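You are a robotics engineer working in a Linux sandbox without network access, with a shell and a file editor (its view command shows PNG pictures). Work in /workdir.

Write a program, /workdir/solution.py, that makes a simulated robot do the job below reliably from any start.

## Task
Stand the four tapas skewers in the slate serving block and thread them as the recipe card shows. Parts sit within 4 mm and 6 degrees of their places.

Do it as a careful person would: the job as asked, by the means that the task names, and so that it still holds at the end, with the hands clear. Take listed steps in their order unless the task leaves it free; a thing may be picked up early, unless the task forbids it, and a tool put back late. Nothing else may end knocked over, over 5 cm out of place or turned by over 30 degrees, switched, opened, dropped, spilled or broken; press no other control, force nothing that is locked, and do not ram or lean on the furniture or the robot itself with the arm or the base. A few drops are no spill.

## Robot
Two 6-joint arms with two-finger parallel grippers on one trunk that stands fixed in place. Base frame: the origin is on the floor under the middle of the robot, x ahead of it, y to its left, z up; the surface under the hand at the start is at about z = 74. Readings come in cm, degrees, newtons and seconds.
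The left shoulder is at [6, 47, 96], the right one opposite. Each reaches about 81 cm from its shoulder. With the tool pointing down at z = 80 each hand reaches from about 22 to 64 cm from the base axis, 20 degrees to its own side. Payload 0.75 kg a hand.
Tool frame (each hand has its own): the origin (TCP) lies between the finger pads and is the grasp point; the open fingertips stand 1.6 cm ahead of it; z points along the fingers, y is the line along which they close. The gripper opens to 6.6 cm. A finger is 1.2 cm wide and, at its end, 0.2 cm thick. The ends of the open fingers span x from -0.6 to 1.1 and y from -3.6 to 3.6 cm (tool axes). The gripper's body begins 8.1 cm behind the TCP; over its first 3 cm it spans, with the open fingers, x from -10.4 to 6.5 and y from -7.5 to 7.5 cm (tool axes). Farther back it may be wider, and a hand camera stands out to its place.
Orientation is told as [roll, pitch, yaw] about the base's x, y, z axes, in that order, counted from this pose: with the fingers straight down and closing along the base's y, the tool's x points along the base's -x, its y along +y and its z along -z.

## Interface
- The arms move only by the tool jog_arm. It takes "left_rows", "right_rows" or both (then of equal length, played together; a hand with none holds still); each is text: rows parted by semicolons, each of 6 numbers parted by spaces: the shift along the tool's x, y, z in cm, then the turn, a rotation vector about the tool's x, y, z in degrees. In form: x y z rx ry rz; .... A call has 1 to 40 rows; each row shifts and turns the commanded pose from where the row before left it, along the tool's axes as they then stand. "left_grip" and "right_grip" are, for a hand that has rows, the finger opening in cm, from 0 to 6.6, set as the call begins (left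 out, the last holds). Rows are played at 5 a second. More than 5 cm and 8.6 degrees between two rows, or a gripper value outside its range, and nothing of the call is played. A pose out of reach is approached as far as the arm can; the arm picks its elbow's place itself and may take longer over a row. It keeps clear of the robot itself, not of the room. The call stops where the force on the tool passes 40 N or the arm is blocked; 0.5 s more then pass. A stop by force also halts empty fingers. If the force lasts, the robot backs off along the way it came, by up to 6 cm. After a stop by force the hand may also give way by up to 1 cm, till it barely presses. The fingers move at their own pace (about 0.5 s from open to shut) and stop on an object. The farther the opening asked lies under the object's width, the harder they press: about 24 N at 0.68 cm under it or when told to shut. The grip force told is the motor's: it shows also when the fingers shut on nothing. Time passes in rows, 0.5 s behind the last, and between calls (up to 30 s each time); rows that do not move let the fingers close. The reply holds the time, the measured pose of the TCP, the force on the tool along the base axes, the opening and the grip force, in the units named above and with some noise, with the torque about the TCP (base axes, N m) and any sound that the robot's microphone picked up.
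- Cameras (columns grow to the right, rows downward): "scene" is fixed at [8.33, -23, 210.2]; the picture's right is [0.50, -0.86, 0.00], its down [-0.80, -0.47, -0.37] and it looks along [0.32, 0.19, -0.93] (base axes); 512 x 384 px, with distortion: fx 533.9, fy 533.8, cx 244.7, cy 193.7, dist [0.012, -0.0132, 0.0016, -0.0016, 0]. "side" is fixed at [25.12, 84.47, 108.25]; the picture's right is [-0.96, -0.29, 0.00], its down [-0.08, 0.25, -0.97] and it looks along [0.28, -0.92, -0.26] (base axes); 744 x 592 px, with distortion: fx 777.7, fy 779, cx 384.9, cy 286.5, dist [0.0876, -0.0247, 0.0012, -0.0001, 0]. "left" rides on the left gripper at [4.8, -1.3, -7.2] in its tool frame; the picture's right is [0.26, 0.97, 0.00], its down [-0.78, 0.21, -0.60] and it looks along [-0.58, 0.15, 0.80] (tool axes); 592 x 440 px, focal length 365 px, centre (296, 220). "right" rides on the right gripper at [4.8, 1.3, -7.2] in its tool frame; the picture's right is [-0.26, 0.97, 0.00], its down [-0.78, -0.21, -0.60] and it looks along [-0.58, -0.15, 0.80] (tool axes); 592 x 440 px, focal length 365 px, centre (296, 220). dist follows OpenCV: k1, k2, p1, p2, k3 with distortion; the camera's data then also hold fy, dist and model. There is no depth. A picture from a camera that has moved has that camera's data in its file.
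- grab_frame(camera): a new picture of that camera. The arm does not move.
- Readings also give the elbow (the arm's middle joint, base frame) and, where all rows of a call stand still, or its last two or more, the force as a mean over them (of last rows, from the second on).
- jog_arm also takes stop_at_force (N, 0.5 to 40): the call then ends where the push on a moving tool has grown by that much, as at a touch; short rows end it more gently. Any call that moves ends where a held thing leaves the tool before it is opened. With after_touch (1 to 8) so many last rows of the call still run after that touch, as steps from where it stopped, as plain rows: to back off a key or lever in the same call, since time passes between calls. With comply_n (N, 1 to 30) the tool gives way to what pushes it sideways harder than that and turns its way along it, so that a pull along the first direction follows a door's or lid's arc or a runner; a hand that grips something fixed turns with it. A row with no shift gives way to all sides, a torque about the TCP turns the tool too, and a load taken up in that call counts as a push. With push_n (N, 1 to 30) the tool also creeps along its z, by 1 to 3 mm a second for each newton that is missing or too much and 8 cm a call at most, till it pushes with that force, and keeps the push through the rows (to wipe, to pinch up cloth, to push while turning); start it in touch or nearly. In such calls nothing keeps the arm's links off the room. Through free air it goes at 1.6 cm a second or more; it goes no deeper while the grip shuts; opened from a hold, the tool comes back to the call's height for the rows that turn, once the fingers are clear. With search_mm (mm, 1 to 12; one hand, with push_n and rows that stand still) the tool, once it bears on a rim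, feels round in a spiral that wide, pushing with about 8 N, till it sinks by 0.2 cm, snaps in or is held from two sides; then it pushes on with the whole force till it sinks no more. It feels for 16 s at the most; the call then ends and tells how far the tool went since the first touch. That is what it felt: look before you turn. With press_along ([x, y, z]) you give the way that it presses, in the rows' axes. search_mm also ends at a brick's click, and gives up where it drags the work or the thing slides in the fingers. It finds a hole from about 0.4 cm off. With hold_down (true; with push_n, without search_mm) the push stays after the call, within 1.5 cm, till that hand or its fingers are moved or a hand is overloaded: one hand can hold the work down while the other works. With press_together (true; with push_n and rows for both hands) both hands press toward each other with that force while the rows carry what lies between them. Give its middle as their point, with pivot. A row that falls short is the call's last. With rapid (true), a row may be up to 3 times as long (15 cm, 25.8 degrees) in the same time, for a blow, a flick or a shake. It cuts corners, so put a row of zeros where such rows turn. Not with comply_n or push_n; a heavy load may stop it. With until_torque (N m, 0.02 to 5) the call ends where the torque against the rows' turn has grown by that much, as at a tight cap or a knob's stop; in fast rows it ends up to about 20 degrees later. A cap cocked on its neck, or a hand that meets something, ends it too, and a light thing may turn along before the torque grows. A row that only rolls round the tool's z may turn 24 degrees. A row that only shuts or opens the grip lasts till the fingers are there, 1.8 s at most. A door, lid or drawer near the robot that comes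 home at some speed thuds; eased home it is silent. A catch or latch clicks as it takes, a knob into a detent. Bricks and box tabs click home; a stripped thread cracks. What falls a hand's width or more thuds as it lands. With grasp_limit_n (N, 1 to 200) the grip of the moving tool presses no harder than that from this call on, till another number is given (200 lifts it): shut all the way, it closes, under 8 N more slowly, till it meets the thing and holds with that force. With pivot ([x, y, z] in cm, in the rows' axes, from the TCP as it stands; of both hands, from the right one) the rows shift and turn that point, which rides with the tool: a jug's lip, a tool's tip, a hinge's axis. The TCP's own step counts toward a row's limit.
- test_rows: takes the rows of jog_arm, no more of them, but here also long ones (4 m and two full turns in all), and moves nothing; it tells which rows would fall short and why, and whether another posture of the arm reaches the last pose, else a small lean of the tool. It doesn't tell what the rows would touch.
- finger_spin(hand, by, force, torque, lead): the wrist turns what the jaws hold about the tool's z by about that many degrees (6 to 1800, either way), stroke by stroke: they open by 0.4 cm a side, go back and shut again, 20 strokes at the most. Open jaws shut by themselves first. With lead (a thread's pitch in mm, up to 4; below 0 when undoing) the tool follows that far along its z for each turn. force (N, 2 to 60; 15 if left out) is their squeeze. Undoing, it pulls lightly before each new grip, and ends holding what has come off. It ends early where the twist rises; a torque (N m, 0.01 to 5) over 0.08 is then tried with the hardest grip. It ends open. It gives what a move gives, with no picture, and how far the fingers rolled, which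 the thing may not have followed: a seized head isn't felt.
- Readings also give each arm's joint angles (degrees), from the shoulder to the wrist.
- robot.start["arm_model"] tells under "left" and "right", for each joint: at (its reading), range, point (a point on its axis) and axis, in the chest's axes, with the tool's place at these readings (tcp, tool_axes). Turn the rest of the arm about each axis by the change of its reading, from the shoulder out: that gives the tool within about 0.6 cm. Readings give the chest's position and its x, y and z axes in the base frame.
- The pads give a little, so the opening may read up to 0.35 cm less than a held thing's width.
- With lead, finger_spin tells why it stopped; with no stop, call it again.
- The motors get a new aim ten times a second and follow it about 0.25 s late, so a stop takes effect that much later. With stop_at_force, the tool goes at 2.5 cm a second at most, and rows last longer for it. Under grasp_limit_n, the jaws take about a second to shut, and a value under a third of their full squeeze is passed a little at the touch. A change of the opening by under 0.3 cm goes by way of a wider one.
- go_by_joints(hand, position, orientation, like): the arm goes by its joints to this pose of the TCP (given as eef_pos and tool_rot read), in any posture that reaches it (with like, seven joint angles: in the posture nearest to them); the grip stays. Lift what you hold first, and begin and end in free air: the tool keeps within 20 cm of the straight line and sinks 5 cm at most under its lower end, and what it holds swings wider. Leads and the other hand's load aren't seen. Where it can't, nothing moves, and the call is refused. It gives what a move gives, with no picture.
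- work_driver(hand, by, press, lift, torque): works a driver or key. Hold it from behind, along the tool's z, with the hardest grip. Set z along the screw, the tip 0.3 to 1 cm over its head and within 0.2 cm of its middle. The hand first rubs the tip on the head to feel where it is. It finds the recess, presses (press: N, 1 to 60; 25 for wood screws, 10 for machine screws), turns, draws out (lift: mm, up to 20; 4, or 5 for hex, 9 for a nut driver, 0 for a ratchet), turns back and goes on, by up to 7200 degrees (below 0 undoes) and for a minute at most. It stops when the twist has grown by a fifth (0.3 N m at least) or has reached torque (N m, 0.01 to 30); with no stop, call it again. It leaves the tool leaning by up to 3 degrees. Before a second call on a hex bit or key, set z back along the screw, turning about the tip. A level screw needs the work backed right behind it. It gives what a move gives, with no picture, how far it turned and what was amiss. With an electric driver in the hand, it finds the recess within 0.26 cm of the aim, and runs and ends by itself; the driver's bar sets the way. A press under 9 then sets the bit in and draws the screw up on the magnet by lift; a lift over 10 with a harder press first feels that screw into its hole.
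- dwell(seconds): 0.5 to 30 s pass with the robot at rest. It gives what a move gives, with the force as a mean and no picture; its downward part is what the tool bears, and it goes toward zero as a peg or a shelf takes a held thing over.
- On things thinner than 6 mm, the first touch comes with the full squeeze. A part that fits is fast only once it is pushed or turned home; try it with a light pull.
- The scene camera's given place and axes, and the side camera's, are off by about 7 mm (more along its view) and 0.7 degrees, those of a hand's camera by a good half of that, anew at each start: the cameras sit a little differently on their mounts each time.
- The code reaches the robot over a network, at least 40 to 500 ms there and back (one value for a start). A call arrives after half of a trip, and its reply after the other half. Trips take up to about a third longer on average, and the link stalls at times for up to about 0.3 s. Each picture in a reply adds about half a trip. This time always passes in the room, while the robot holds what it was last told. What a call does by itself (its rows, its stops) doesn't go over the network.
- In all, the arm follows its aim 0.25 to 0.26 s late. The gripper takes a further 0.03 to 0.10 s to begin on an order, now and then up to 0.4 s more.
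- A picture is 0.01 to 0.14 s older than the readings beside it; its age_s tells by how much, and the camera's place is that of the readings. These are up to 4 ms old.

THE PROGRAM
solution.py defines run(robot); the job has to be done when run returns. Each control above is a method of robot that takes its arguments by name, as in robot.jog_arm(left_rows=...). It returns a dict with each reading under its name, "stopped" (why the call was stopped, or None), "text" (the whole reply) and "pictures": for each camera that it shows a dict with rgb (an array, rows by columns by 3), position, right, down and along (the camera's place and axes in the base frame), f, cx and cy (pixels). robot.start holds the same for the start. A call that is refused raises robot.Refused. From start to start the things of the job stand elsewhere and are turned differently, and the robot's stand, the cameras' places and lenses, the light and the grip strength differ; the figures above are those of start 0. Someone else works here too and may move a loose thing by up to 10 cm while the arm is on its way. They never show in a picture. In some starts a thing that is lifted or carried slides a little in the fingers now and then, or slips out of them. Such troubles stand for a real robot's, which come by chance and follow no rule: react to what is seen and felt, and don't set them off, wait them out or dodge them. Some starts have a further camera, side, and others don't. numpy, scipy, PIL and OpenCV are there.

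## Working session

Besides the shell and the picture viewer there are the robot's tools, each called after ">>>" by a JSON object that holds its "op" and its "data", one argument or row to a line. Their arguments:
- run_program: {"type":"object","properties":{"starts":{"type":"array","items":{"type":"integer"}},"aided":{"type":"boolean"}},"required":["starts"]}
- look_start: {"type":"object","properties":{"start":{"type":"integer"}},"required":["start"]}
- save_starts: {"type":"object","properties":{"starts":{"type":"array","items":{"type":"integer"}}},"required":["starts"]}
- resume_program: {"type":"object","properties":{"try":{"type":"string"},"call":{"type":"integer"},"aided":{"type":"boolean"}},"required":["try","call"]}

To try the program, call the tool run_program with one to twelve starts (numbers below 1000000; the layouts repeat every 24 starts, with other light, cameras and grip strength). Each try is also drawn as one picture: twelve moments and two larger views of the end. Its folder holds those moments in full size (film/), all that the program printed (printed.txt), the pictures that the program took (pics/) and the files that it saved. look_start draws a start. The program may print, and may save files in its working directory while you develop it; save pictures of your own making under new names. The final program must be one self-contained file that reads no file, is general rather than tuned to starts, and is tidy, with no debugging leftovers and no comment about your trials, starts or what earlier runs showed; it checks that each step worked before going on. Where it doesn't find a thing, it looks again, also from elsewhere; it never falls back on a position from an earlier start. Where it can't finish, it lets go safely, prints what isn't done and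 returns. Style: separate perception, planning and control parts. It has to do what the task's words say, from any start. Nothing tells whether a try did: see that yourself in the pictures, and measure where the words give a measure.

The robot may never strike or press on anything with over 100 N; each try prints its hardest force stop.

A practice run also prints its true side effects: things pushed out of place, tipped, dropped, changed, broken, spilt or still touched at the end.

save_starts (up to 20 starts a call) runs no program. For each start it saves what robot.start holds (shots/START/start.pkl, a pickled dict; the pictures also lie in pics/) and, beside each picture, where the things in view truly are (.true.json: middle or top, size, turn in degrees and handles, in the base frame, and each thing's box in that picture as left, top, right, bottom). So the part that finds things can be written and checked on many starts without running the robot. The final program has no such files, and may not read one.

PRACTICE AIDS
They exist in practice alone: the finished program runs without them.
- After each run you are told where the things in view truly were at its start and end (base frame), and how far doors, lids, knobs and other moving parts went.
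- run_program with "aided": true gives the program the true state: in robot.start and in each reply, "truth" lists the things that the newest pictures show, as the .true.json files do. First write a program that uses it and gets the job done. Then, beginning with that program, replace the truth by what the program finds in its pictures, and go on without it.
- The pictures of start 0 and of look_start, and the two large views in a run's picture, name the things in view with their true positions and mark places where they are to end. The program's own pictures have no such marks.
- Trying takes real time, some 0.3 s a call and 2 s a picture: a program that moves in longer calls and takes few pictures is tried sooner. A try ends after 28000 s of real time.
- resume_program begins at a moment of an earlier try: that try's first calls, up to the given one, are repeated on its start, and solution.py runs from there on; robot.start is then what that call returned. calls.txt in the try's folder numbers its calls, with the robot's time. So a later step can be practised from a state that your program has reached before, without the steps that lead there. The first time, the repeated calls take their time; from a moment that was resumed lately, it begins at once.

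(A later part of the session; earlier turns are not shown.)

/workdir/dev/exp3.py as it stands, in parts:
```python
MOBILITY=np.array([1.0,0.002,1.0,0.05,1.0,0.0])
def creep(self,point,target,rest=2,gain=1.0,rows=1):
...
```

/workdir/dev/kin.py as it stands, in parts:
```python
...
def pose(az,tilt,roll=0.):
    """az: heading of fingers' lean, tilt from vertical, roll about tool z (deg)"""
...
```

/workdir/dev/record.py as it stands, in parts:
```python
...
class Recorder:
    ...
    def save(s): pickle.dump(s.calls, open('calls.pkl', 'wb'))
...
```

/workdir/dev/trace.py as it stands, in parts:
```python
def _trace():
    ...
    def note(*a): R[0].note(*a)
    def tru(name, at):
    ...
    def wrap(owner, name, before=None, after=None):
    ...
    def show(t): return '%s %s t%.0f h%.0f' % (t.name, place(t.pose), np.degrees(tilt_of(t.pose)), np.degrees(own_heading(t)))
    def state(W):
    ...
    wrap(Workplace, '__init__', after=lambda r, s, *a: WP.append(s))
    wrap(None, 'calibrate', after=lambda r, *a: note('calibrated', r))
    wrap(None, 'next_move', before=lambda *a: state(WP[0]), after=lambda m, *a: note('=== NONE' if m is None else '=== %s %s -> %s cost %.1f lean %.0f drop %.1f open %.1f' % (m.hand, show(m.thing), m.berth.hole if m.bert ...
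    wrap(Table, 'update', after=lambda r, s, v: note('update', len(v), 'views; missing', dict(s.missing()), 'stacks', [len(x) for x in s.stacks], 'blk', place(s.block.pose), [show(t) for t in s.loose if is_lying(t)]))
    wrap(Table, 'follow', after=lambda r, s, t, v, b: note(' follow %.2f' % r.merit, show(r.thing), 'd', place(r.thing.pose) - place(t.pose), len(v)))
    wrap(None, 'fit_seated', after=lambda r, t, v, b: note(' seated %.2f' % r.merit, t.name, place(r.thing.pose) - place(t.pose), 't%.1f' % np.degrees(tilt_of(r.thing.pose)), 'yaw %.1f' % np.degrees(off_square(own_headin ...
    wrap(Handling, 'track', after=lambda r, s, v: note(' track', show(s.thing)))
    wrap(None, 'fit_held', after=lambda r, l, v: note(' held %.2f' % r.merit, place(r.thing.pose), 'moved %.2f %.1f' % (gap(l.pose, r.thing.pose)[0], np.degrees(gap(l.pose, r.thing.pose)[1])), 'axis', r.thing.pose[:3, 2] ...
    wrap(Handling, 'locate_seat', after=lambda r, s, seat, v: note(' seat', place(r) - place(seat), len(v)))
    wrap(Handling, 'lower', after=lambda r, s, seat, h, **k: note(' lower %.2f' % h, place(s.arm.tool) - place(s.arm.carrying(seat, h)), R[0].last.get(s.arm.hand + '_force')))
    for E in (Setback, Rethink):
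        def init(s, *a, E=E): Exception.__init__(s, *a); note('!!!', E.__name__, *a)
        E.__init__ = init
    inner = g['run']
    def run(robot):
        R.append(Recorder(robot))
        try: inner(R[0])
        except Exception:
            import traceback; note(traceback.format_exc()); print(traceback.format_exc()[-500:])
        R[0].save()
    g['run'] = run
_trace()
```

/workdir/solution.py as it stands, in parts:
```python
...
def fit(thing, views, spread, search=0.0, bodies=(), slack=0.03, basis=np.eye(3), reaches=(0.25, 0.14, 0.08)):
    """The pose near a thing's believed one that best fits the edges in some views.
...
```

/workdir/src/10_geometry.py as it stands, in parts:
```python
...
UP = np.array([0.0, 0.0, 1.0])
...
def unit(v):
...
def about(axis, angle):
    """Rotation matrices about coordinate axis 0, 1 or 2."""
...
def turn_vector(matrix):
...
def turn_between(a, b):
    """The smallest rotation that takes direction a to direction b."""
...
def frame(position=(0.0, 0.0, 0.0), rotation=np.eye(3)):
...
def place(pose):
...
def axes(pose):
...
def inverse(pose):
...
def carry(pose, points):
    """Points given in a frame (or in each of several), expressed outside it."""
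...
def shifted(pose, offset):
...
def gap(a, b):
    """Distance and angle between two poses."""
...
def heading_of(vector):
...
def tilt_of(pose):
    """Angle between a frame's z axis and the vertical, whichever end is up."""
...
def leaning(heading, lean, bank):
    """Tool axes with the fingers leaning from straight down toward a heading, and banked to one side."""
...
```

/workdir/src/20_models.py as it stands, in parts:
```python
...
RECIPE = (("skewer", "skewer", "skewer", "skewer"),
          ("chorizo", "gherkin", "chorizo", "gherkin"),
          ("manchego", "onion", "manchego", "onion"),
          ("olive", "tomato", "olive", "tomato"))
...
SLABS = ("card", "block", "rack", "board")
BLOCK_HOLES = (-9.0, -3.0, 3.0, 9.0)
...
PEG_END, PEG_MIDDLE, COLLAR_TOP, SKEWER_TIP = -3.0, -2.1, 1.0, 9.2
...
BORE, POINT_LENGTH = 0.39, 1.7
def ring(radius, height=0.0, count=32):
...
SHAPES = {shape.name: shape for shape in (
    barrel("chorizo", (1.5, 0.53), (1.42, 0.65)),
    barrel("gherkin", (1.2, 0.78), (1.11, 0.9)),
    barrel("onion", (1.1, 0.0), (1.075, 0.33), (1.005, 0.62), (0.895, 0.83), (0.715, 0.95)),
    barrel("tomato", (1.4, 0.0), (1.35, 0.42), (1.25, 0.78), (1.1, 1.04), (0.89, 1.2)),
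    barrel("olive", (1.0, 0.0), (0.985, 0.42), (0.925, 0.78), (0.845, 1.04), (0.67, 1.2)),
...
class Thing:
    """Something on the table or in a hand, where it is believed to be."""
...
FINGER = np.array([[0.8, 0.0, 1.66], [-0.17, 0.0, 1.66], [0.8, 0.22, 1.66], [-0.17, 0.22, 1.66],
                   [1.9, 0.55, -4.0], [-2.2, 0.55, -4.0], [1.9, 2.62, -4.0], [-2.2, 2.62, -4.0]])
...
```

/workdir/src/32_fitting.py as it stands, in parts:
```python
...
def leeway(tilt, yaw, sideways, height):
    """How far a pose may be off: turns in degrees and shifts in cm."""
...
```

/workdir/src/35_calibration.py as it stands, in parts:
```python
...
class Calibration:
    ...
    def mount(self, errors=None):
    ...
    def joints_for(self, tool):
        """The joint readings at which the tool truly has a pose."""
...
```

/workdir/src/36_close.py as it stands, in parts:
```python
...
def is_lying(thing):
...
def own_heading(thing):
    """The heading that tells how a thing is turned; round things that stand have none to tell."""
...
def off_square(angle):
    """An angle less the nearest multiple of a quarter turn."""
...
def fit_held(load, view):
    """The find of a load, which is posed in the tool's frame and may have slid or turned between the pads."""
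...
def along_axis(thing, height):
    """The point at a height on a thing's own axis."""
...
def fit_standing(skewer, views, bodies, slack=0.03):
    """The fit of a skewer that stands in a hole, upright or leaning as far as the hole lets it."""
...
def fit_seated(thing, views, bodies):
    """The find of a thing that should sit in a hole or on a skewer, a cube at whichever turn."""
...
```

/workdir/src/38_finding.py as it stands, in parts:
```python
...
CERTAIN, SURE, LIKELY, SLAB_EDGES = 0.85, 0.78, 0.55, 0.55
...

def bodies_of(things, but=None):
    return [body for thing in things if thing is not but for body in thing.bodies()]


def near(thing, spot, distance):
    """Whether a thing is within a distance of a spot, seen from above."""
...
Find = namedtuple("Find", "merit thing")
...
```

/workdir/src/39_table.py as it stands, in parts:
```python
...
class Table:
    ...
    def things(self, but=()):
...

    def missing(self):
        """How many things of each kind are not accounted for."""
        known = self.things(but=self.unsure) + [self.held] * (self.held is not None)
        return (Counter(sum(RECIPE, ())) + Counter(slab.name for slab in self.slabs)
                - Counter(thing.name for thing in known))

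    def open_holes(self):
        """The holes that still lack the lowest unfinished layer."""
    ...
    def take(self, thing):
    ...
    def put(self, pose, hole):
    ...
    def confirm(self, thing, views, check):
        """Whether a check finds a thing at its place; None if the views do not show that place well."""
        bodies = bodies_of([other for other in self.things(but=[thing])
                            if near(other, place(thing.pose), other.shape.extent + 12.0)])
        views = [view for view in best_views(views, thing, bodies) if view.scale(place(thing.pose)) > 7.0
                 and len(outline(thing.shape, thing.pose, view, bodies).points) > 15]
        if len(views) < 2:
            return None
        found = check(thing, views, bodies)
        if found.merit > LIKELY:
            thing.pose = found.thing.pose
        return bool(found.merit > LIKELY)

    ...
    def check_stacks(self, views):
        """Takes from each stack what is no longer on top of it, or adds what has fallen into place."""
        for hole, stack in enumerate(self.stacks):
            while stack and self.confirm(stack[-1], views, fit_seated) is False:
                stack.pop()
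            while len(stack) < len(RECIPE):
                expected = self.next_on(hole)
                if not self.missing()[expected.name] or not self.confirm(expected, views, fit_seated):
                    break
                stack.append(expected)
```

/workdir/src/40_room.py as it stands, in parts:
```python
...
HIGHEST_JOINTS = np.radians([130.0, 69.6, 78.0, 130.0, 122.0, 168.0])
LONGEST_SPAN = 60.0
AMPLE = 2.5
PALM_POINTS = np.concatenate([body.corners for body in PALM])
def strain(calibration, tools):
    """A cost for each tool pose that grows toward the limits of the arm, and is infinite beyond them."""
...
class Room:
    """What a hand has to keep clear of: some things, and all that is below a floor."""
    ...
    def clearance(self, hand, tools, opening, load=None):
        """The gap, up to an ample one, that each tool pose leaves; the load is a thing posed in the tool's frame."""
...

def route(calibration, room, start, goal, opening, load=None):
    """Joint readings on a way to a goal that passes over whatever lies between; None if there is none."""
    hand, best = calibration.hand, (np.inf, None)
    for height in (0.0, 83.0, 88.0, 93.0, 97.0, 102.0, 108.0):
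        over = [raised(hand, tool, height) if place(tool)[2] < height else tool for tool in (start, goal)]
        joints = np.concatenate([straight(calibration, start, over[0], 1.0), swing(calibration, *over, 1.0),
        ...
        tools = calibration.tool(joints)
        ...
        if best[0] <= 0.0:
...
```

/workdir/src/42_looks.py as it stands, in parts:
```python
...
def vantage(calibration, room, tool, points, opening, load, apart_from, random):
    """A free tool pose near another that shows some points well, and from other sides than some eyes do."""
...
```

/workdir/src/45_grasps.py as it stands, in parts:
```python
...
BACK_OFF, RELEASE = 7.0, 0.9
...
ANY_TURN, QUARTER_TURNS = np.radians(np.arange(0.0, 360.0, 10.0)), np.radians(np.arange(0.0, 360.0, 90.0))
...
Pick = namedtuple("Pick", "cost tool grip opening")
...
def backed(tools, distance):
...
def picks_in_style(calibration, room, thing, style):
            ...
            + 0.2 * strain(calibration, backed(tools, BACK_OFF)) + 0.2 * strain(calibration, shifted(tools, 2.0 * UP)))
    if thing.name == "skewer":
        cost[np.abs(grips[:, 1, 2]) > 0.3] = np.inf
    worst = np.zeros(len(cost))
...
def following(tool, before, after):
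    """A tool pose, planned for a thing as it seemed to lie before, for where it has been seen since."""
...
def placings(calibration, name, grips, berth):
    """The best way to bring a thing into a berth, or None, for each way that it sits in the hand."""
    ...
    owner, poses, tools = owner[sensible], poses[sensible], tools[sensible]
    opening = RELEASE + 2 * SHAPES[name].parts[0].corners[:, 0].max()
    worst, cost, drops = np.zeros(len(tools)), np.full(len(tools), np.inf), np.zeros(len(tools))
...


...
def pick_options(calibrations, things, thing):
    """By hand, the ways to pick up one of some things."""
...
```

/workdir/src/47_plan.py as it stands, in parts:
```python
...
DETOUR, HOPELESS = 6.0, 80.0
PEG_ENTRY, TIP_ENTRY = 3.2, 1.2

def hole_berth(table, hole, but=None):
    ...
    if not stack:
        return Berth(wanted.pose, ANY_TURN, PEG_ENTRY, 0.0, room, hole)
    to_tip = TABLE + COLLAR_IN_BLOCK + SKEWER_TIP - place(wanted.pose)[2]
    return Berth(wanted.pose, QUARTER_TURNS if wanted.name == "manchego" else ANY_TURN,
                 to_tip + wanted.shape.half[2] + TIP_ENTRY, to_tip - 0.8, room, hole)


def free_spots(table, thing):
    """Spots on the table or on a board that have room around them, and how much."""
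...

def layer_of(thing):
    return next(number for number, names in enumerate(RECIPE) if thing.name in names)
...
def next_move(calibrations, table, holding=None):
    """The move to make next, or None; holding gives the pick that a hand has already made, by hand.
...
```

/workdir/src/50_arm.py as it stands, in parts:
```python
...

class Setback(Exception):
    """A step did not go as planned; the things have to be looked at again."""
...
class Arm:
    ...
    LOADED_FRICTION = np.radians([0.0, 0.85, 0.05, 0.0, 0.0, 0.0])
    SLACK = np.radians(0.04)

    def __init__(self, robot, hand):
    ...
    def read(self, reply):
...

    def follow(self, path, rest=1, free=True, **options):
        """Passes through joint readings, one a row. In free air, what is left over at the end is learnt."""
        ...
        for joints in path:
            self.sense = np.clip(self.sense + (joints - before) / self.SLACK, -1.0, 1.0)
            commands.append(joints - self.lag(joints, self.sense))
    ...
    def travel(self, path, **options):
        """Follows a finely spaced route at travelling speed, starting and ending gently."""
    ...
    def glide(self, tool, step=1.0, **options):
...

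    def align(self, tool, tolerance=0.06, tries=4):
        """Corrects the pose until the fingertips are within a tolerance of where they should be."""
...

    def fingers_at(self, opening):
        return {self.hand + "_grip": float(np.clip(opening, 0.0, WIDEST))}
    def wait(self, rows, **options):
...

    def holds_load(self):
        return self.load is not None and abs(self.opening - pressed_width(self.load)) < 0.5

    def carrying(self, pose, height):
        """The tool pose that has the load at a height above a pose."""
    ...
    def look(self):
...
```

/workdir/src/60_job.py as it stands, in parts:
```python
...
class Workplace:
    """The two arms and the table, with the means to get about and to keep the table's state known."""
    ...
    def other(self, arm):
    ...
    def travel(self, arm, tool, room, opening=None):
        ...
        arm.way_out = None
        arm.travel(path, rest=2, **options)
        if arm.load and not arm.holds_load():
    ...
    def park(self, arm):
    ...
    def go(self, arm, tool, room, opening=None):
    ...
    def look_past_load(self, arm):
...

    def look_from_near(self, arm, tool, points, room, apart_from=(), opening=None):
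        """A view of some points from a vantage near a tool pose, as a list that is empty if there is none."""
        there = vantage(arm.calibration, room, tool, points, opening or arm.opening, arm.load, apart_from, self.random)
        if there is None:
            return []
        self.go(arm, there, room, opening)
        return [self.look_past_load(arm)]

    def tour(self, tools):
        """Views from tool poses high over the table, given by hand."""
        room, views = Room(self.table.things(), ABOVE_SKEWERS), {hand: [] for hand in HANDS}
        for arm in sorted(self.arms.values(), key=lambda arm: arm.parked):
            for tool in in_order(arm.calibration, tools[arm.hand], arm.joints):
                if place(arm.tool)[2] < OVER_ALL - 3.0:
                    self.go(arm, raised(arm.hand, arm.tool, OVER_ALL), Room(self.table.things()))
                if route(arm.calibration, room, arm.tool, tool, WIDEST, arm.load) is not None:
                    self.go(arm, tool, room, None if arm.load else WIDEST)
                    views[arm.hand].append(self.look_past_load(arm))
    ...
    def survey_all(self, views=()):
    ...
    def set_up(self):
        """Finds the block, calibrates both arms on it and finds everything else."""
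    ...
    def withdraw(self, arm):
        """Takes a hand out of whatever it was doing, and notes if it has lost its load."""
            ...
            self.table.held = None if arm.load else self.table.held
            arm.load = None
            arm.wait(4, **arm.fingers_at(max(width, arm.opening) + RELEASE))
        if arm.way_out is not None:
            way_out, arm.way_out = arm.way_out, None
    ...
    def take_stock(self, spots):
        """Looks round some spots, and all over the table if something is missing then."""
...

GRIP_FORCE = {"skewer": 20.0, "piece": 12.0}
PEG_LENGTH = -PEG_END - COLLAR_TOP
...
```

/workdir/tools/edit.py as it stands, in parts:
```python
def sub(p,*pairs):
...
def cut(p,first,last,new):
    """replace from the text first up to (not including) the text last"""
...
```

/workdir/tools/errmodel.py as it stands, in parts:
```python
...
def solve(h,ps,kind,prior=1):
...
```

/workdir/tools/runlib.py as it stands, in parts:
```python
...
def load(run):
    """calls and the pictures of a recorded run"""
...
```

```bash
cd /workdir && cat > /tmp/a.py <<'E'
from edit import *
sub('src/40_room.py',('''def route(calibration,''','''def creeping(calibration, joints, point, target):
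    """Joint readings near others that have a point of the tool at a target; the shoulder, which sticks most, stays."""
    for _ in range(2):
        probes = carry(calibration.tool(joints + 1e-4 * np.eye(7, 6, -1)), point[None])[:, 0]
        slopes = (probes[1:] - probes[0]) / 1e-4
        weighted = MOBILITY[:, None] * slopes
        joints = joints + weighted @ np.linalg.solve(slopes.T @ weighted, target - probes[0])
    return joints


def route(calibration,'''),
('LONGEST_SPAN = 60.0\n','MOBILITY = np.array([1.0, 0.002, 1.0, 0.05, 1.0, 0.0])\nLONGEST_SPAN = 60.0\n'))
sub('src/50_arm.py',
('    SLACK = np.radians(0.04)\n','    SLACK, CREEPING_SLACK = np.radians(0.04), np.radians([0.03, 0.2, 0.08, 0.08, 0.08, 0.08])\n'),
('def follow(self, path, rest=1, free=True, **options):','def follow(self, path, rest=2, free=True, slack=SLACK, **options):'),
('(joints - before) / self.SLACK','(joints - before) / slack'))
cut('src/50_arm.py','    def align(','    def fingers_at(','''    def creep(self, point, target, free=True):
        """Takes a point of the tool a short way, as exactly as can be. Returns how far from its target it stops."""
        joints = creeping(self.calibration, self.joints, point, target)
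        rows = 1 + int(np.linalg.norm(carry(self.tool, point[None])[0] - target) / 0.7)
        self.sense = np.zeros(6)
        self.follow(np.linspace(self.joints, joints, rows + 1)[1:], free=free, slack=self.CREEPING_SLACK)
        return carry(self.tool, point[None])[0] - target

    def align(self, point, target, tries=4):
        """Creeps on until a point of the tool is right above or below a target."""
        for _ in range(tries):
            if np.linalg.norm(self.creep(point, target)[:2]) < 0.08:
                break

''')
sub('src/50_arm.py',('''    def holds_load(self):''','''    def grip(self, opening=0.0):
        self.wait(7, grasp_limit_n=GRIP_FORCE, **self.fingers_at(opening))

    def release(self, width):
        self.load = None
        self.wait(4, **self.fingers_at(width + RELEASE + 0.1))

    def holds_load(self):'''),
('class Setback(Exception):','GRIP_FORCE = 20.0\n\n\nclass Setback(Exception):'),
('''    def carrying(self, pose, height):''','''    def carrying(self, pose, height=0.0):'''))
sub('src/45_grasps.py',('''    if thing.name == "skewer":
        cost[np.abs''','''    for failed in thing.failed_picks:
        cost += 3.0 * (np.sum(axes(tools) * axes(failed), (1, 2)) > 1.0 + 2.0 * np.cos(np.radians(25)))
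    if thing.name == "skewer":
        cost[np.abs'''),
('opening = RELEASE + 2 * SHAPES[name].parts[0].corners[:, 0].max()','opening = RELEASE + 2 * SHAPES[name].parts[0].corners[:, 0].max()'))
sub('src/47_plan.py',('PEG_ENTRY, TIP_ENTRY = 3.2, 1.2','ENTRY = 1.5'),
('ANY_TURN, PEG_ENTRY, 0.0','ANY_TURN, ENTRY - PEG_END - COLLAR_TOP, 0.0'),('+ TIP_ENTRY,','+ ENTRY,'),
('def layer_of(thing):','''def laying_down(calibration, table, load, tool):
    """A tool pose near another that has a load just above a free spot, however it sits in the hand; or None."""
    spots, space = free_spots(table, load)
    spots = spots[np.argsort(np.linalg.norm(spots - place(tool), axis=1) - 3.0 * np.minimum(space, 9.0))[:60:4]]
    headings, leans = np.meshgrid(ANY_TURN[::2], np.radians(np.arange(-50.0, 51.0, 10.0)))
    tools = frame(rotation=leaning(headings.ravel(), leans.ravel(), 0.0))
    lowest = carry(tools, np.concatenate([carry(load.pose, load.shape.corners), FINGER]))[..., 2].min(1)
    heights = np.tile((tools @ load.pose)[:, 2, 3] - lowest, len(spots))
    tools = shifted(tools, spots[:, None] + np.multiply.outer(0.5 - lowest, UP)).reshape(-1, 4, 4)
    cost = heights + strain(calibration, tools) + strain(calibration, shifted(tools, 3.0 * UP))
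    best = np.argsort(cost)[:min(300, np.isfinite(cost).sum())]
    if len(best):
        best = best[Room(table.things()).clearance(calibration.hand, tools[best], 4.0) > 1.0]
    return tools[best[0]] if len(best) else None


def righting(part, block):
    """The motion that sets a skewer upright in its hole, or a cube square with the block."""
    if part.name == "skewer":
        pivot, rotation = along_axis(part, PEG_MIDDLE), turn_between(part.pose[:3, 2], UP)
    else:
        pivot, rotation = place(part.pose), about(2, off_square(heading_of(block.pose[:3, 0]) - own_heading(part)))
    return frame(pivot, rotation) @ frame(-pivot)


def is_crooked(part, block):
    return part.name in CROOKED and np.linalg.norm(turn_vector(axes(righting(part, block)))) > CROOKED[part.name]


def handle_of(part):
    """What to take hold of to set a part right: a skewer's bare point, or else the part itself."""
    return Thing("point", part.pose @ frame((SKEWER_TIP - POINT_LENGTH) * UP)) if part.name == "skewer" else copy.copy(part)


def layer_of(thing):'''),
('ENTRY = 1.5\n','# How far above a hole or a skewer\'s tip the last, careful part of the way begins.\nENTRY = 1.5\nCROOKED = {"skewer": np.radians(2.2), "manchego": np.radians(3.5)}\n'))

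sub('src/60_job.py',('arm.travel(path, rest=2, **options)','arm.travel(path, **options)'),
('''    def look_from_near(self, arm, tool, points, room, apart_from=(), opening=None):
        """A view of some points from a vantage near a tool pose, as a list that is empty if there is none."""
        there = vantage(arm.calibration, room, tool, points, opening or arm.opening, arm.load, apart_from, self.random)
        if there is None:
            return []
        self.go(arm, there, room, opening)
        return [self.look_past_load(arm)]
''','''    def look_from_near(self, arm, tool, points, room, apart_from=(), opening=None):
        """A view of some points from a vantage near a tool pose, as a list that is empty if there is none."""
        there = vantage(arm.calibration, room, tool, points, opening or arm.opening, arm.load, apart_from, self.random)
        if there is None:
            return []
        self.go(arm, there, room, opening)
        return [self.look_past_load(arm)]

    def come_looking(self, arm, tool, points, room, count, opening=None):
        """Goes to a tool pose by way of some vantages. Returns their views of some points."""
        views = []
        for _ in range(count):
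            eyes = [place(view.pose) for view in views] + [place(tool @ arm.calibration.mount())]
            views += self.look_from_near(arm, tool, points, room, eyes, opening)
        self.go(arm, tool, room, opening)
        return views
'''),
('''            arm.load = None
            arm.wait(4, **arm.fingers_at(max(width, arm.opening) + RELEASE))
''','''            arm.release(max(width, arm.opening))
'''))
cut('src/60_job.py','GRIP_FORCE = {',None,'''# Where to aim, try after try, along and across the camera's line of sight, in steps that suit a peg or a bore.
AIMS = np.array([(0.0, 0.0), (0.0, 0.0), (1.0, 0.0), (-1.0, 0.0), (0.0, 1.0), (0.0, -1.0)])
PEG_AIM, BORE_AIM = 0.17, 0.28
CROSSING = 0.85


def skin_points(thing):
    return carry(thing.pose, thing.shape.parts[0].corners[::5])


def shaft_points(skewer):
    return carry(skewer.pose, np.outer([4.0, 6.0, 8.0, SKEWER_TIP], UP))


class Handling:
    """One move of one thing by one arm."""

    def __init__(self, workplace, move):
        self.workplace, self.table, self.arm = workplace, workplace.table, workplace.arms[move.hand]
        self.thing, self.pick, self.berth, self.way = move.thing, move.pick, move.berth, move.way

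    def fetch(self):
        """Goes to the thing, closes in on it by sight, grips it and lifts it."""
        workplace, arm, thing, pick = self.workplace, self.arm, self.thing, self.pick
        hover, planned = backed(pick.tool, BACK_OFF), copy.copy(thing)
        views = workplace.come_looking(arm, hover, skin_points(thing), Room(self.table.things()), 1, pick.opening)
        views.append(workplace.look(arm))
        self.recognise(views, planned)
        arm.way_out = hover
        for distance in (3.0, 0.3):
            arm.glide(backed(following(pick.tool, planned, thing), distance), 0.8, free=distance > 1.0)
            views.append(workplace.look(arm))
            self.track(views)
        arm.glide(following(pick.tool, planned, thing), 0.3, free=False)
        arm.grip()
        arm.load = Thing(thing.name, inverse(arm.tool) @ thing.pose)
        self.table.take(thing)
        if not arm.holds_load():
            raise Setback(f"the fingers did not get hold of the {thing.name}")
        arm.way_out = shifted(arm.tool, 3.5 * UP)
        arm.glide(arm.way_out, 0.7)
        self.check_grip()

    def recognise(self, views, planned):
        """Makes sure that the thing is there, and lies as the pick was planned for."""
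        thing = self.thing
        found = self.table.follow(thing, views, self.table.around(thing))
        if found.merit < LIKELY:
            raise Setback(f"the {thing.name} is not where it was")
        thing.pose = found.thing.pose
        if (gap(thing.pose, planned.pose)[0] > 1.0 or abs(tilt_of(thing.pose) - tilt_of(planned.pose)) > np.radians(14)
                or is_lying(thing) != is_lying(planned)
                or is_lying(thing) and abs(thing.pose[:3, 2] @ planned.pose[:3, 2]) < np.cos(np.radians(20))):
            raise Rethink

    def track(self, views):
        """Refines the thing's pose, having made sure that the newest view still shows it there."""
        thing, bodies = self.thing, self.table.around(self.thing)
        turns = (3.0, 3.0) if is_lying(thing) else (1.0, 3.0 * (thing.name == "manchego"))
        if fit(thing, views[-1:], leeway(*turns, 0.2, 0.1), 0.3, bodies).edges < LIKELY:
            raise Setback(f"the {thing.name} has moved")
        thing.pose = fit(thing, views, leeway(*turns, 0.3, 0.2), 0.3, bodies).pose

    def check_grip(self):
        """Looks how the load sits in the fingers. Returns the view, and whether the load has slid."""
        arm = self.arm
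        if not arm.holds_load():
            raise Setback(f"the {self.thing.name} slipped out")
        view = self.workplace.look(arm)
        found = fit_held(arm.load, view)
        if found.merit < LIKELY:
            raise Setback(f"the {self.thing.name} cannot be made out between the fingers")
        distance, angle = gap(arm.load.pose, found.thing.pose)
        arm.load = found.thing
        view.screens += Thing(arm.load.name, view.tool @ arm.load.pose).bodies()
        return view, distance > 0.35 or angle > np.radians(6.0)

    def deliver(self):
        """Takes the load into its berth, lets go and checks that it sits there."""
        arm = self.arm
        if self.berth.hole is None:
            self.set_down()
        else:
            self.mate()
        self.table.put(self.way.pose, self.berth.hole)
        arm.release(arm.opening)
        arm.glide(arm.way_out, 0.8)
        self.check_seated()

    def bring_over(self, points, count):
        """Carries the load to where its way into the berth begins. Returns views of some points there."""
        arm, berth = self.arm, self.berth
        for _ in range(3):
            self.way = placings(arm.calibration, self.thing.name, [arm.load.pose], berth)[0]
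            if self.way is None:
                raise Rethink
            views = self.workplace.come_looking(arm, arm.carrying(self.way.pose, berth.entry), points, berth.room, count)
            view, slid = self.check_grip()
            if not slid:
                return views + [view]
        raise Setback(f"the {self.thing.name} keeps sliding in the fingers")

    def set_down(self):
        arm = self.arm
        self.bring_over(None, 0)
        arm.way_out = arm.tool
        arm.glide(arm.carrying(self.way.pose, 1.0), 0.6)
        arm.glide(arm.carrying(self.way.pose, 0.1), 0.3, free=False)

    def mate(self):
        """Sets a skewer's peg into its hole, or threads a piece on its skewer; after a miss it aims anew."""
        arm, stack = self.arm, self.table.stacks[self.berth.hole]
        for aim in AIMS:
            if stack:
                mouth, middle = self.find_tip(stack[0], self.bring_over(shaft_points(stack[0]), 2))
            else:
                rim = ring(0.8, -COLLAR_TOP, 6) + place(self.berth.pose)
                mouth = middle = self.find_hole(self.bring_over(rim, 2))
            sight = heading_of(mouth - place(arm.tool @ arm.calibration.mount()))
            offset = about(2, sight)[:, :2] @ aim * (BORE_AIM if stack else PEG_AIM)
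            if self.enter(mouth + offset) and not self.check_grip()[1]:
                return self.slide_home(mouth + offset, middle + offset)
            print(f"The {self.thing.name} did not go straight into place; trying again.")
            arm.glide(arm.way_out, 0.6, free=False)
        raise Setback(f"the {self.thing.name} does not go into its place")

    def find_hole(self, views):
        """The middle of the hole's mouth, as the newest views show it."""
        block = self.table.block
        found = fit(block, views, leeway(0.3, 0.5, 0.3, 0.2), 0.5, self.table.around(block), trusting_last(views))
        hole = np.array([[BLOCK_HOLES[self.berth.hole], 0.0, block.shape.half[2]]])
        if found.edges < SLAB_EDGES or np.linalg.norm(carry(found.pose, hole) - carry(block.pose, hole)) > 0.9:
            raise Setback("the block is not where it was")
        return carry(found.pose, hole)[0]

    def find_tip(self, skewer, views):
        """Where a skewer's tip is, as the newest views show it, and where it would be with the skewer upright."""
        found = fit_standing(skewer, views, self.table.around(skewer), trusting_last(views))
        if found.edges < LIKELY:
            raise Setback("a skewer is not where it was")
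        skewer.pose = found.pose
        tip = along_axis(skewer, SKEWER_TIP)
        leans = is_crooked(skewer, self.table.block)
        return tip, carry(righting(skewer, self.table.block), tip[None])[0] if leans else tip

    def pointing(self, spot):
        """The tool pose that has the load turned as in its berth, with its lower end at a spot."""
        return self.arm.carrying(frame(spot - self.thing.shape.corners[:, 2].min() * UP, axes(self.way.pose)))

    def enter(self, mouth):
        """Takes the load's lower end a little way past a mouth or a tip. Returns whether nothing held it up."""
        arm, level = self.arm, self.pointing(mouth)
        end, arm.way_out = carry(inverse(level), mouth[None])[0], shifted(level, ENTRY * UP)
        start = creeping(arm.calibration, arm.calibration.joints_for(level), end, mouth + ENTRY * UP)
        arm.glide(arm.calibration.tool(start), 0.5)
        arm.creep(end, mouth + 1.0 * UP)
        arm.align(end, mouth + 0.5 * UP)
        return arm.creep(end, mouth - CROSSING * UP, free=False)[2] < 0.5

    def slide_home(self, mouth, middle):
        """Takes the load down as far as the hand can follow it, drawing a leaning skewer upright on the way."""
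        arm, depth = self.arm, self.berth.entry - ENTRY - self.way.drop - 0.25
        depths = np.linspace(CROSSING, depth, int((depth - CROSSING) / 2.0) + 2)[1:]
        beyond = 0.25 * unit((middle - mouth) * [1.0, 1.0, 0.0])
        arm.way_out = self.pointing(middle + ENTRY * UP)
        for number, down in enumerate(depths):
            tool = self.pointing(middle + beyond * (number == 0) - down * UP)
            arm.glide(tool, 0.4, free=down < depths[-1])
            if place(arm.tool)[2] - place(tool)[2] > 0.8:
                raise Setback(f"the {self.thing.name} stuck on its way down")

    def check_seated(self):
        """Makes sure, from a second side if need be, that the thing is where it was put."""
        thing, views = self.thing, []
        check = self.table.follow if self.berth.hole is None else fit_seated
        for least in (SURE, LIKELY):
            views += self.workplace.look_from_near(self.arm, self.arm.tool, skin_points(thing), Room(self.table.things()),
                                                   [place(view.pose) for view in views])
            found = check(thing, views, self.table.around(thing)) if views else Find(0.0, thing)
            if found.merit > least:
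                thing.pose = found.thing.pose
                return
        raise Setback(f"the {thing.name} is not seen in its place")


def trusting_last(views):
    """Slack for the cameras of some views, where it is the last one that the hand will move on from."""
    return np.append(np.full(len(views) - 1, 0.05), 0.0)


def set_right(workplace, part):
    """Looks closely at a skewer or a cube in the block and sets it right if it is crooked. Returns whether it was."""
    table, planned = workplace.table, handle_of(part)
    options = pick_options(workplace.calibrations, table.things(), planned)
    hand, pick = min(((hand, pick) for hand in options for pick in options[hand]), key=lambda option: option[1].cost,
                     default=(None, None))
    if pick is None:
        return False
    arm, hover = workplace.arms[hand], backed(pick.tool, BACK_OFF)
    points = shaft_points(part) if part.name == "skewer" else skin_points(part)
    views = workplace.come_looking(arm, hover, points, Room(table.things()), 2, pick.opening) + [workplace.look(arm)]
    found = fit_seated(part, views, table.around(part))
    if found.merit < LIKELY:
        raise Setback(f"a {part.name} in the block cannot be made out")
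    part.pose = found.thing.pose
    if not is_crooked(part, table.block):
        return False
    handle, motion = handle_of(part), righting(part, table.block)
    tool, arm.way_out = following(pick.tool, planned, handle), hover
    for distance, step in ((2.5, 0.8), (1.0, 0.5), (0.0, 0.3)):
        arm.glide(backed(tool, distance), step, free=distance > 0.0)
    held = place(inverse(arm.tool) @ handle.pose) * [1.0, 0.0, 1.0]
    arm.grip(0.1)
    if part.name == "skewer":
        arm.align(held, place(motion @ handle.pose), tries=3)
    else:
        arm.glide(motion @ arm.tool, 0.5, free=False)
    part.pose = motion @ part.pose
    arm.release(arm.opening + 0.6)
    arm.glide(backed(arm.tool, BACK_OFF), 0.7)
    return True


def lay_down(workplace, arm):
    """Lets go of a load just above a free spot, however it sits in the hand. Returns that spot."""
    table = workplace.table
    tool = laying_down(arm.calibration, table, arm.load, arm.tool)
    if tool is None:
        raise Setback(f"there is no place to put the {arm.load.name} down")
    workplace.go(arm, shifted(tool, 3.0 * UP), Room(table.things()))
    arm.way_out = arm.tool
    arm.glide(tool, 0.5, free=False)
    table.held = None
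    arm.release(arm.opening)
    arm.glide(arm.way_out, 0.8)
    return place(tool)


# =============================================================================
# The job
# =============================================================================

class Job:
    """Makes move after move, and looks at things again after each setback, until the block is seen complete."""

    def __init__(self, workplace):
        self.workplace, self.table = workplace, workplace.table
        self.doubts, self.upright = [], []
        self.idle_rounds = self.troubles_in_hand = 0
        self.rightings = Counter()

    def work(self):
        setbacks = 0
        for _ in range(120):
            try:
                if self.doubts:
                    self.workplace.take_stock(self.doubts)
                self.doubts = []
                if not self.step():
                    return
                self.doubts = []
            except Rethink:
                self.doubts = []
            except Setback as setback:
                print(f"Setback: {setback}.")
                self.doubts = self.doubts or [place(self.table.block.pose)]
                self.troubles_in_hand += self.table.held is not None
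                setbacks += 1
                if setbacks > 20:
                    return

    def step(self):
        """Does what needs doing next. Returns whether there may be more to do."""
        table = self.table
        if not table.held:
            self.troubles_in_hand = 0
            for stack in table.stacks:
                if len(stack) > 1 and is_crooked(stack[-1], table.block) and self.set_right(stack[-1]):
                    self.workplace.take_stock(self.doubts)
                    return True
        return self.advance() if table.open_holes() else not self.finish()

    def set_right(self, part):
        """Has a part set right unless that was tried often enough. Returns whether the part was moved."""
        self.rightings[part] += 1
        self.doubts = [place(part.pose)]
        return self.rightings[part] <= 4 and set_right(self.workplace, part)

    def advance(self):
        """Makes the next move, or looks all over the table if there is none. Returns whether to go on."""
        workplace, table = self.workplace, self.table
        holder = next((arm for arm in workplace.arms.values() if arm.load), None)
        holding = holder and {holder.hand: [Pick(0.0, holder.tool, holder.load.pose, holder.opening)]}
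        move = next_move(workplace.calibrations, table, holding) if self.troubles_in_hand < 2 else None
        if move is None and holder:
            workplace.take_stock([lay_down(workplace, holder)])
        elif move is None:
            self.idle_rounds += 1
            if self.idle_rounds > 3:
                return False
            workplace.survey_all()
        else:
            self.make(move)
        return True

    def make(self, move):
        handling = Handling(self.workplace, move)
        try:
            if not self.table.held:
                self.doubts = [place(move.thing.pose)]
                handling.fetch()
            self.doubts = [place(move.berth.pose)]
            self.upright = []
            handling.deliver()
        except Setback:
            move.thing.failed_picks.append(move.pick.tool)
            raise

    def finish(self):
        """Looks the block over and straightens what is crooked. Returns whether all was in order."""
        table = self.table
        self.workplace.take_stock([along_axis(stack[0], 4.0) for stack in table.stacks])
        if table.open_holes():
            return False
        moved = False
        for stack in table.stacks:
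            if stack[0] not in self.upright:
                if self.set_right(stack[0]):
                    moved = True
                else:
                    self.upright.append(stack[0])
        return not moved and not any(self.set_right(part) for stack in table.stacks for part in stack[1:]
                                     if is_crooked(part, table.block))


def clear_away(workplace):
    """Puts down what a hand still holds and takes both hands out of the way."""
    for arm in workplace.arms.values():
        workplace.withdraw(arm)
        if arm.load:
            lay_down(workplace, arm)
    for arm in workplace.arms.values():
        workplace.park(arm)


def report(table):
    for hole in range(len(BLOCK_HOLES)):
        stack = table.stacks[hole] if table else []
        faults = ([f"it lacks the {layer[hole]}" for layer in RECIPE[len(stack):]]
                  + [f"the {part.name} is crooked" for part in stack if is_crooked(part, table.block)])
        print(f"Hole {hole + 1}: " + (f"NOT DONE, {', '.join(faults)}." if faults else "done."))


def run(robot):
    workplace = Workplace(robot)
    try:
        workplace.set_up()
        Job(workplace).work()
    except Setback as setback:
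        print(f"Giving up: {setback}.")
    try:
        if workplace.table:
            clear_away(workplace)
    except Setback as setback:
        print(f"The hands could not be cleared: {setback}.")
    report(workplace.table)
''')
sub('src/39_table.py',('''    def missing(self):''','''    def around(self, thing):
        """The bodies that may hide a thing."""
        reach = 12.0 + thing.shape.extent * (thing.name in SLABS)
        return bodies_of([other for other in self.things(but=[thing])
                          if near(other, place(thing.pose), other.shape.extent + reach)])

    def missing(self):'''),
('''        bodies = bodies_of([other for other in self.things(but=[thing])
                            if near(other, place(thing.pose), other.shape.extent + 12.0)])
''','''        bodies = self.around(thing)
'''),
('''                stack.append(expected)
''','''                stack.append(expected)
            if len(stack) > 1:
                self.confirm(stack[0], views, fit_seated)
'''))
sub('src/38_finding.py',('''def bodies_of(things, but=None):
    return [body for thing in things if thing is not but for body in thing.bodies()]''','''def bodies_of(things):
    return [body for thing in things for body in thing.bodies()]'''))
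E
./py /tmp/a.py; grep -n "bodies_of(.*but\b" src/*.py | grep -v "things(but"; python3 - <<'E'
import re
p='/workdir/dev/trace.py'; s=open(p).read()
a=s.index("    wrap(Handling, 'locate_seat'"); b=s.index("    for E in (Setback")
s=s[:a]+'''    wrap(Handling, 'find_hole', after=lambda r, s, v: note(' hole', r - place(s.berth.pose) + UP, len(v)))
    wrap(None, 'fit_standing', after=lambda r, t, v, *a: len(a) > 1 and note(' tip %.2f' % r.edges, along_axis(Thing('skewer', r.pose), SKEWER_TIP) - along_axis(t, SKEWER_TIP), 't%.1f' % np.degrees(tilt_of(r.pose)), len(v), tru('skewer', place(t.pose))))
    CR = []
    wrap(Arm, 'creep', after=lambda r, s, *a, **k: CR.append('%.2f/%.2f' % (np.linalg.norm(r[:2]), r[2])))
    wrap(Handling, 'enter', before=lambda *a: CR.clear(), after=lambda r, s, m: note(' enter', r, *CR, R[0].last.get(s.arm.hand + '_force')))
    wrap(Handling, 'slide_home', after=lambda r, s, m, mid: note(' home', place(s.arm.tool) - place(s.pointing(mid - (s.berth.entry - ENTRY - s.way.drop) * UP)), R[0].last.get(s.arm.hand + '_force')))
    wrap(None, 'set_right', before=lambda w, p: (CR.clear(), state(w), note('=== right', show(p))), after=lambda r, w, p: note(' righted', r, *CR))
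    wrap(None, 'lay_down', before=lambda w, a: note('=== lay down'))
    import os
    START = int(os.getcwd().split('start')[-1]) if 'start' in os.getcwd() else -1
    if 'hooks' in g: g['hooks'](START, wrap, note, WP)
'''+s[b:]
s=s.replace("        R[0].save()\n","        R[0].save(); note('END cpu %.0f clock %.0f' % (time.process_time(), R[0].last.get('clock', 0)))\n")
open(p,'w').write(s)
E
cat > dev/hooks.py <<'E'


SKEWER_DROPS = {4, 9, 12}
def hooks(start, wrap, note, WP):
    rng = np.random.default_rng(start)
    if start in SKEWER_DROPS:
        def work(job):
            W = job.workplace; T = job.table
            for k in range(4):
                m = next_move(W.calibrations, T); h = Handling(W, m); h.fetch(); arm = h.arm
                path = route(arm.calibration, m.berth.room, arm.tool, arm.carrying(m.way.pose, m.berth.entry + 2), arm.opening, arm.load)
                arm.way_out = None; arm.travel(path[:max(3, int(len(path) * (0.25, 0.5, 0.7, 0.9)[k]))]); note('DROP at', place(arm.tool))
                if k == 0: arm.wait(1, **arm.fingers_at(arm.opening + 0.5)); arm.wait(3, **arm.fingers_at(0.0)); note('width', arm.opening); W.look(arm)
                arm.release(2.0); T.held = None; W.withdraw(arm)
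            note('SURVEY'); W.survey_all(); note('SURVEY'); W.survey_all(); next_move(W.calibrations, T)
        Job.work = work
E
python3 tools/build.py dev/record.py dev/hooks.py dev/trace.py && python3 -c "import solution" && bash tools/both.sh tools/t_plan.py 2>&1 | cut -c1-200
```

```text
Traceback (most recent call last):
  File "<string>", line 1, in <module>
    import solution
  File "/workdir/solution.py", line 2574, in <module>
    _trace()
    ~~~~~~^^
  File "/workdir/solution.py", line 2562, in _trace
    if 'hooks' in g: g['hooks'](START, wrap, note, WP)
                     ~~~~~~~~~~^^^^^^^^^^^^^^^^^^^^^^^
  File "/workdir/solution.py", line 2507, in hooks
    rng = np.random.default_rng(start)
  File "numpy/random/_generator.pyx", line 5082, in numpy.random._generator.default_rng
  File "numpy/random/_pcg64.pyx", line 123, in numpy.random._pcg64.PCG64.__init__
  File "numpy/random/bit_generator.pyx", line 535, in numpy.random.bit_generator.BitGenerator.__init__
  File "numpy/random/bit_generator.pyx", line 315, in numpy.random.bit_generator.SeedSequence.__init__
  File "numpy/random/bit_generator.pyx", line 389, in numpy.random.bit_generator.SeedSequence.get_assembled_entropy
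  File "numpy/random/bit_generator.pyx", line 140, in numpy.random.bit_generator._coerce_to_uint32_array
  File "numpy/random/bit_generator.pyx", line 70, in numpy.random.bit_generator._int_to_uint32_array
ValueError: expected non-negative integer
```

```bash
cd /workdir; ls; ls src dev tools; wc -l src/*; cat dev/hooks.py
```

```text
dev
pics
py
runs
shots
solution.py
src
start0
tools
view
dev:
base0.py
base1.py
exp1.py
exp2.py
exp3.py
hooks.py
kin.py
record.py
trace.py

src:
10_geometry.py
20_models.py
30_views.py
32_fitting.py
35_calibration.py
36_close.py
38_finding.py
39_table.py
40_room.py
42_looks.py
45_grasps.py
47_plan.py
50_arm.py
60_job.py

tools:
blockfit.py
both.sh
build.py
bulge.py
calrun.py
carve.py
colors.py
edit.py
errmodel.py
fingerfit.py
lib.py
mont.py
moves.py
profile_fit.py
rectify.py
runlib.py
shapefit.py
sysid.py
t_cal.py
t_find.py
t_fit.py
t_lag.py
t_plan.py
t_scene.py
truth.py
   212 src/10_geometry.py
   161 src/20_models.py
   191 src/30_views.py
    95 src/32_fitting.py
   141 src/35_calibration.py
    81 src/36_close.py
   233 src/38_finding.py
   129 src/39_table.py
   128 src/40_room.py
    94 src/42_looks.py
   145 src/45_grasps.py
   189 src/47_plan.py
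   149 src/50_arm.py
   518 src/60_job.py
  2466 total


SKEWER_DROPS = {4, 9, 12}
def hooks(start, wrap, note, WP):
    rng = np.random.default_rng(start)
    if start in SKEWER_DROPS:
        def work(job):
            W = job.workplace; T = job.table
            for k in range(4):
                m = next_move(W.calibrations, T); h = Handling(W, m); h.fetch(); arm = h.arm
                path = route(arm.calibration, m.berth.room, arm.tool, arm.carrying(m.way.pose, m.berth.entry + 2), arm.opening, arm.load)
                arm.way_out = None; arm.travel(path[:max(3, int(len(path) * (0.25, 0.5, 0.7, 0.9)[k]))]); note('DROP at', place(arm.tool))
                if k == 0: arm.wait(1, **arm.fingers_at(arm.opening + 0.5)); arm.wait(3, **arm.fingers_at(0.0)); note('width', arm.opening); W.look(arm)
                arm.release(2.0); T.held = None; W.withdraw(arm)
            note('SURVEY'); W.survey_all(); note('SURVEY'); W.survey_all(); next_move(W.calibrations, T)
        Job.work = work
```

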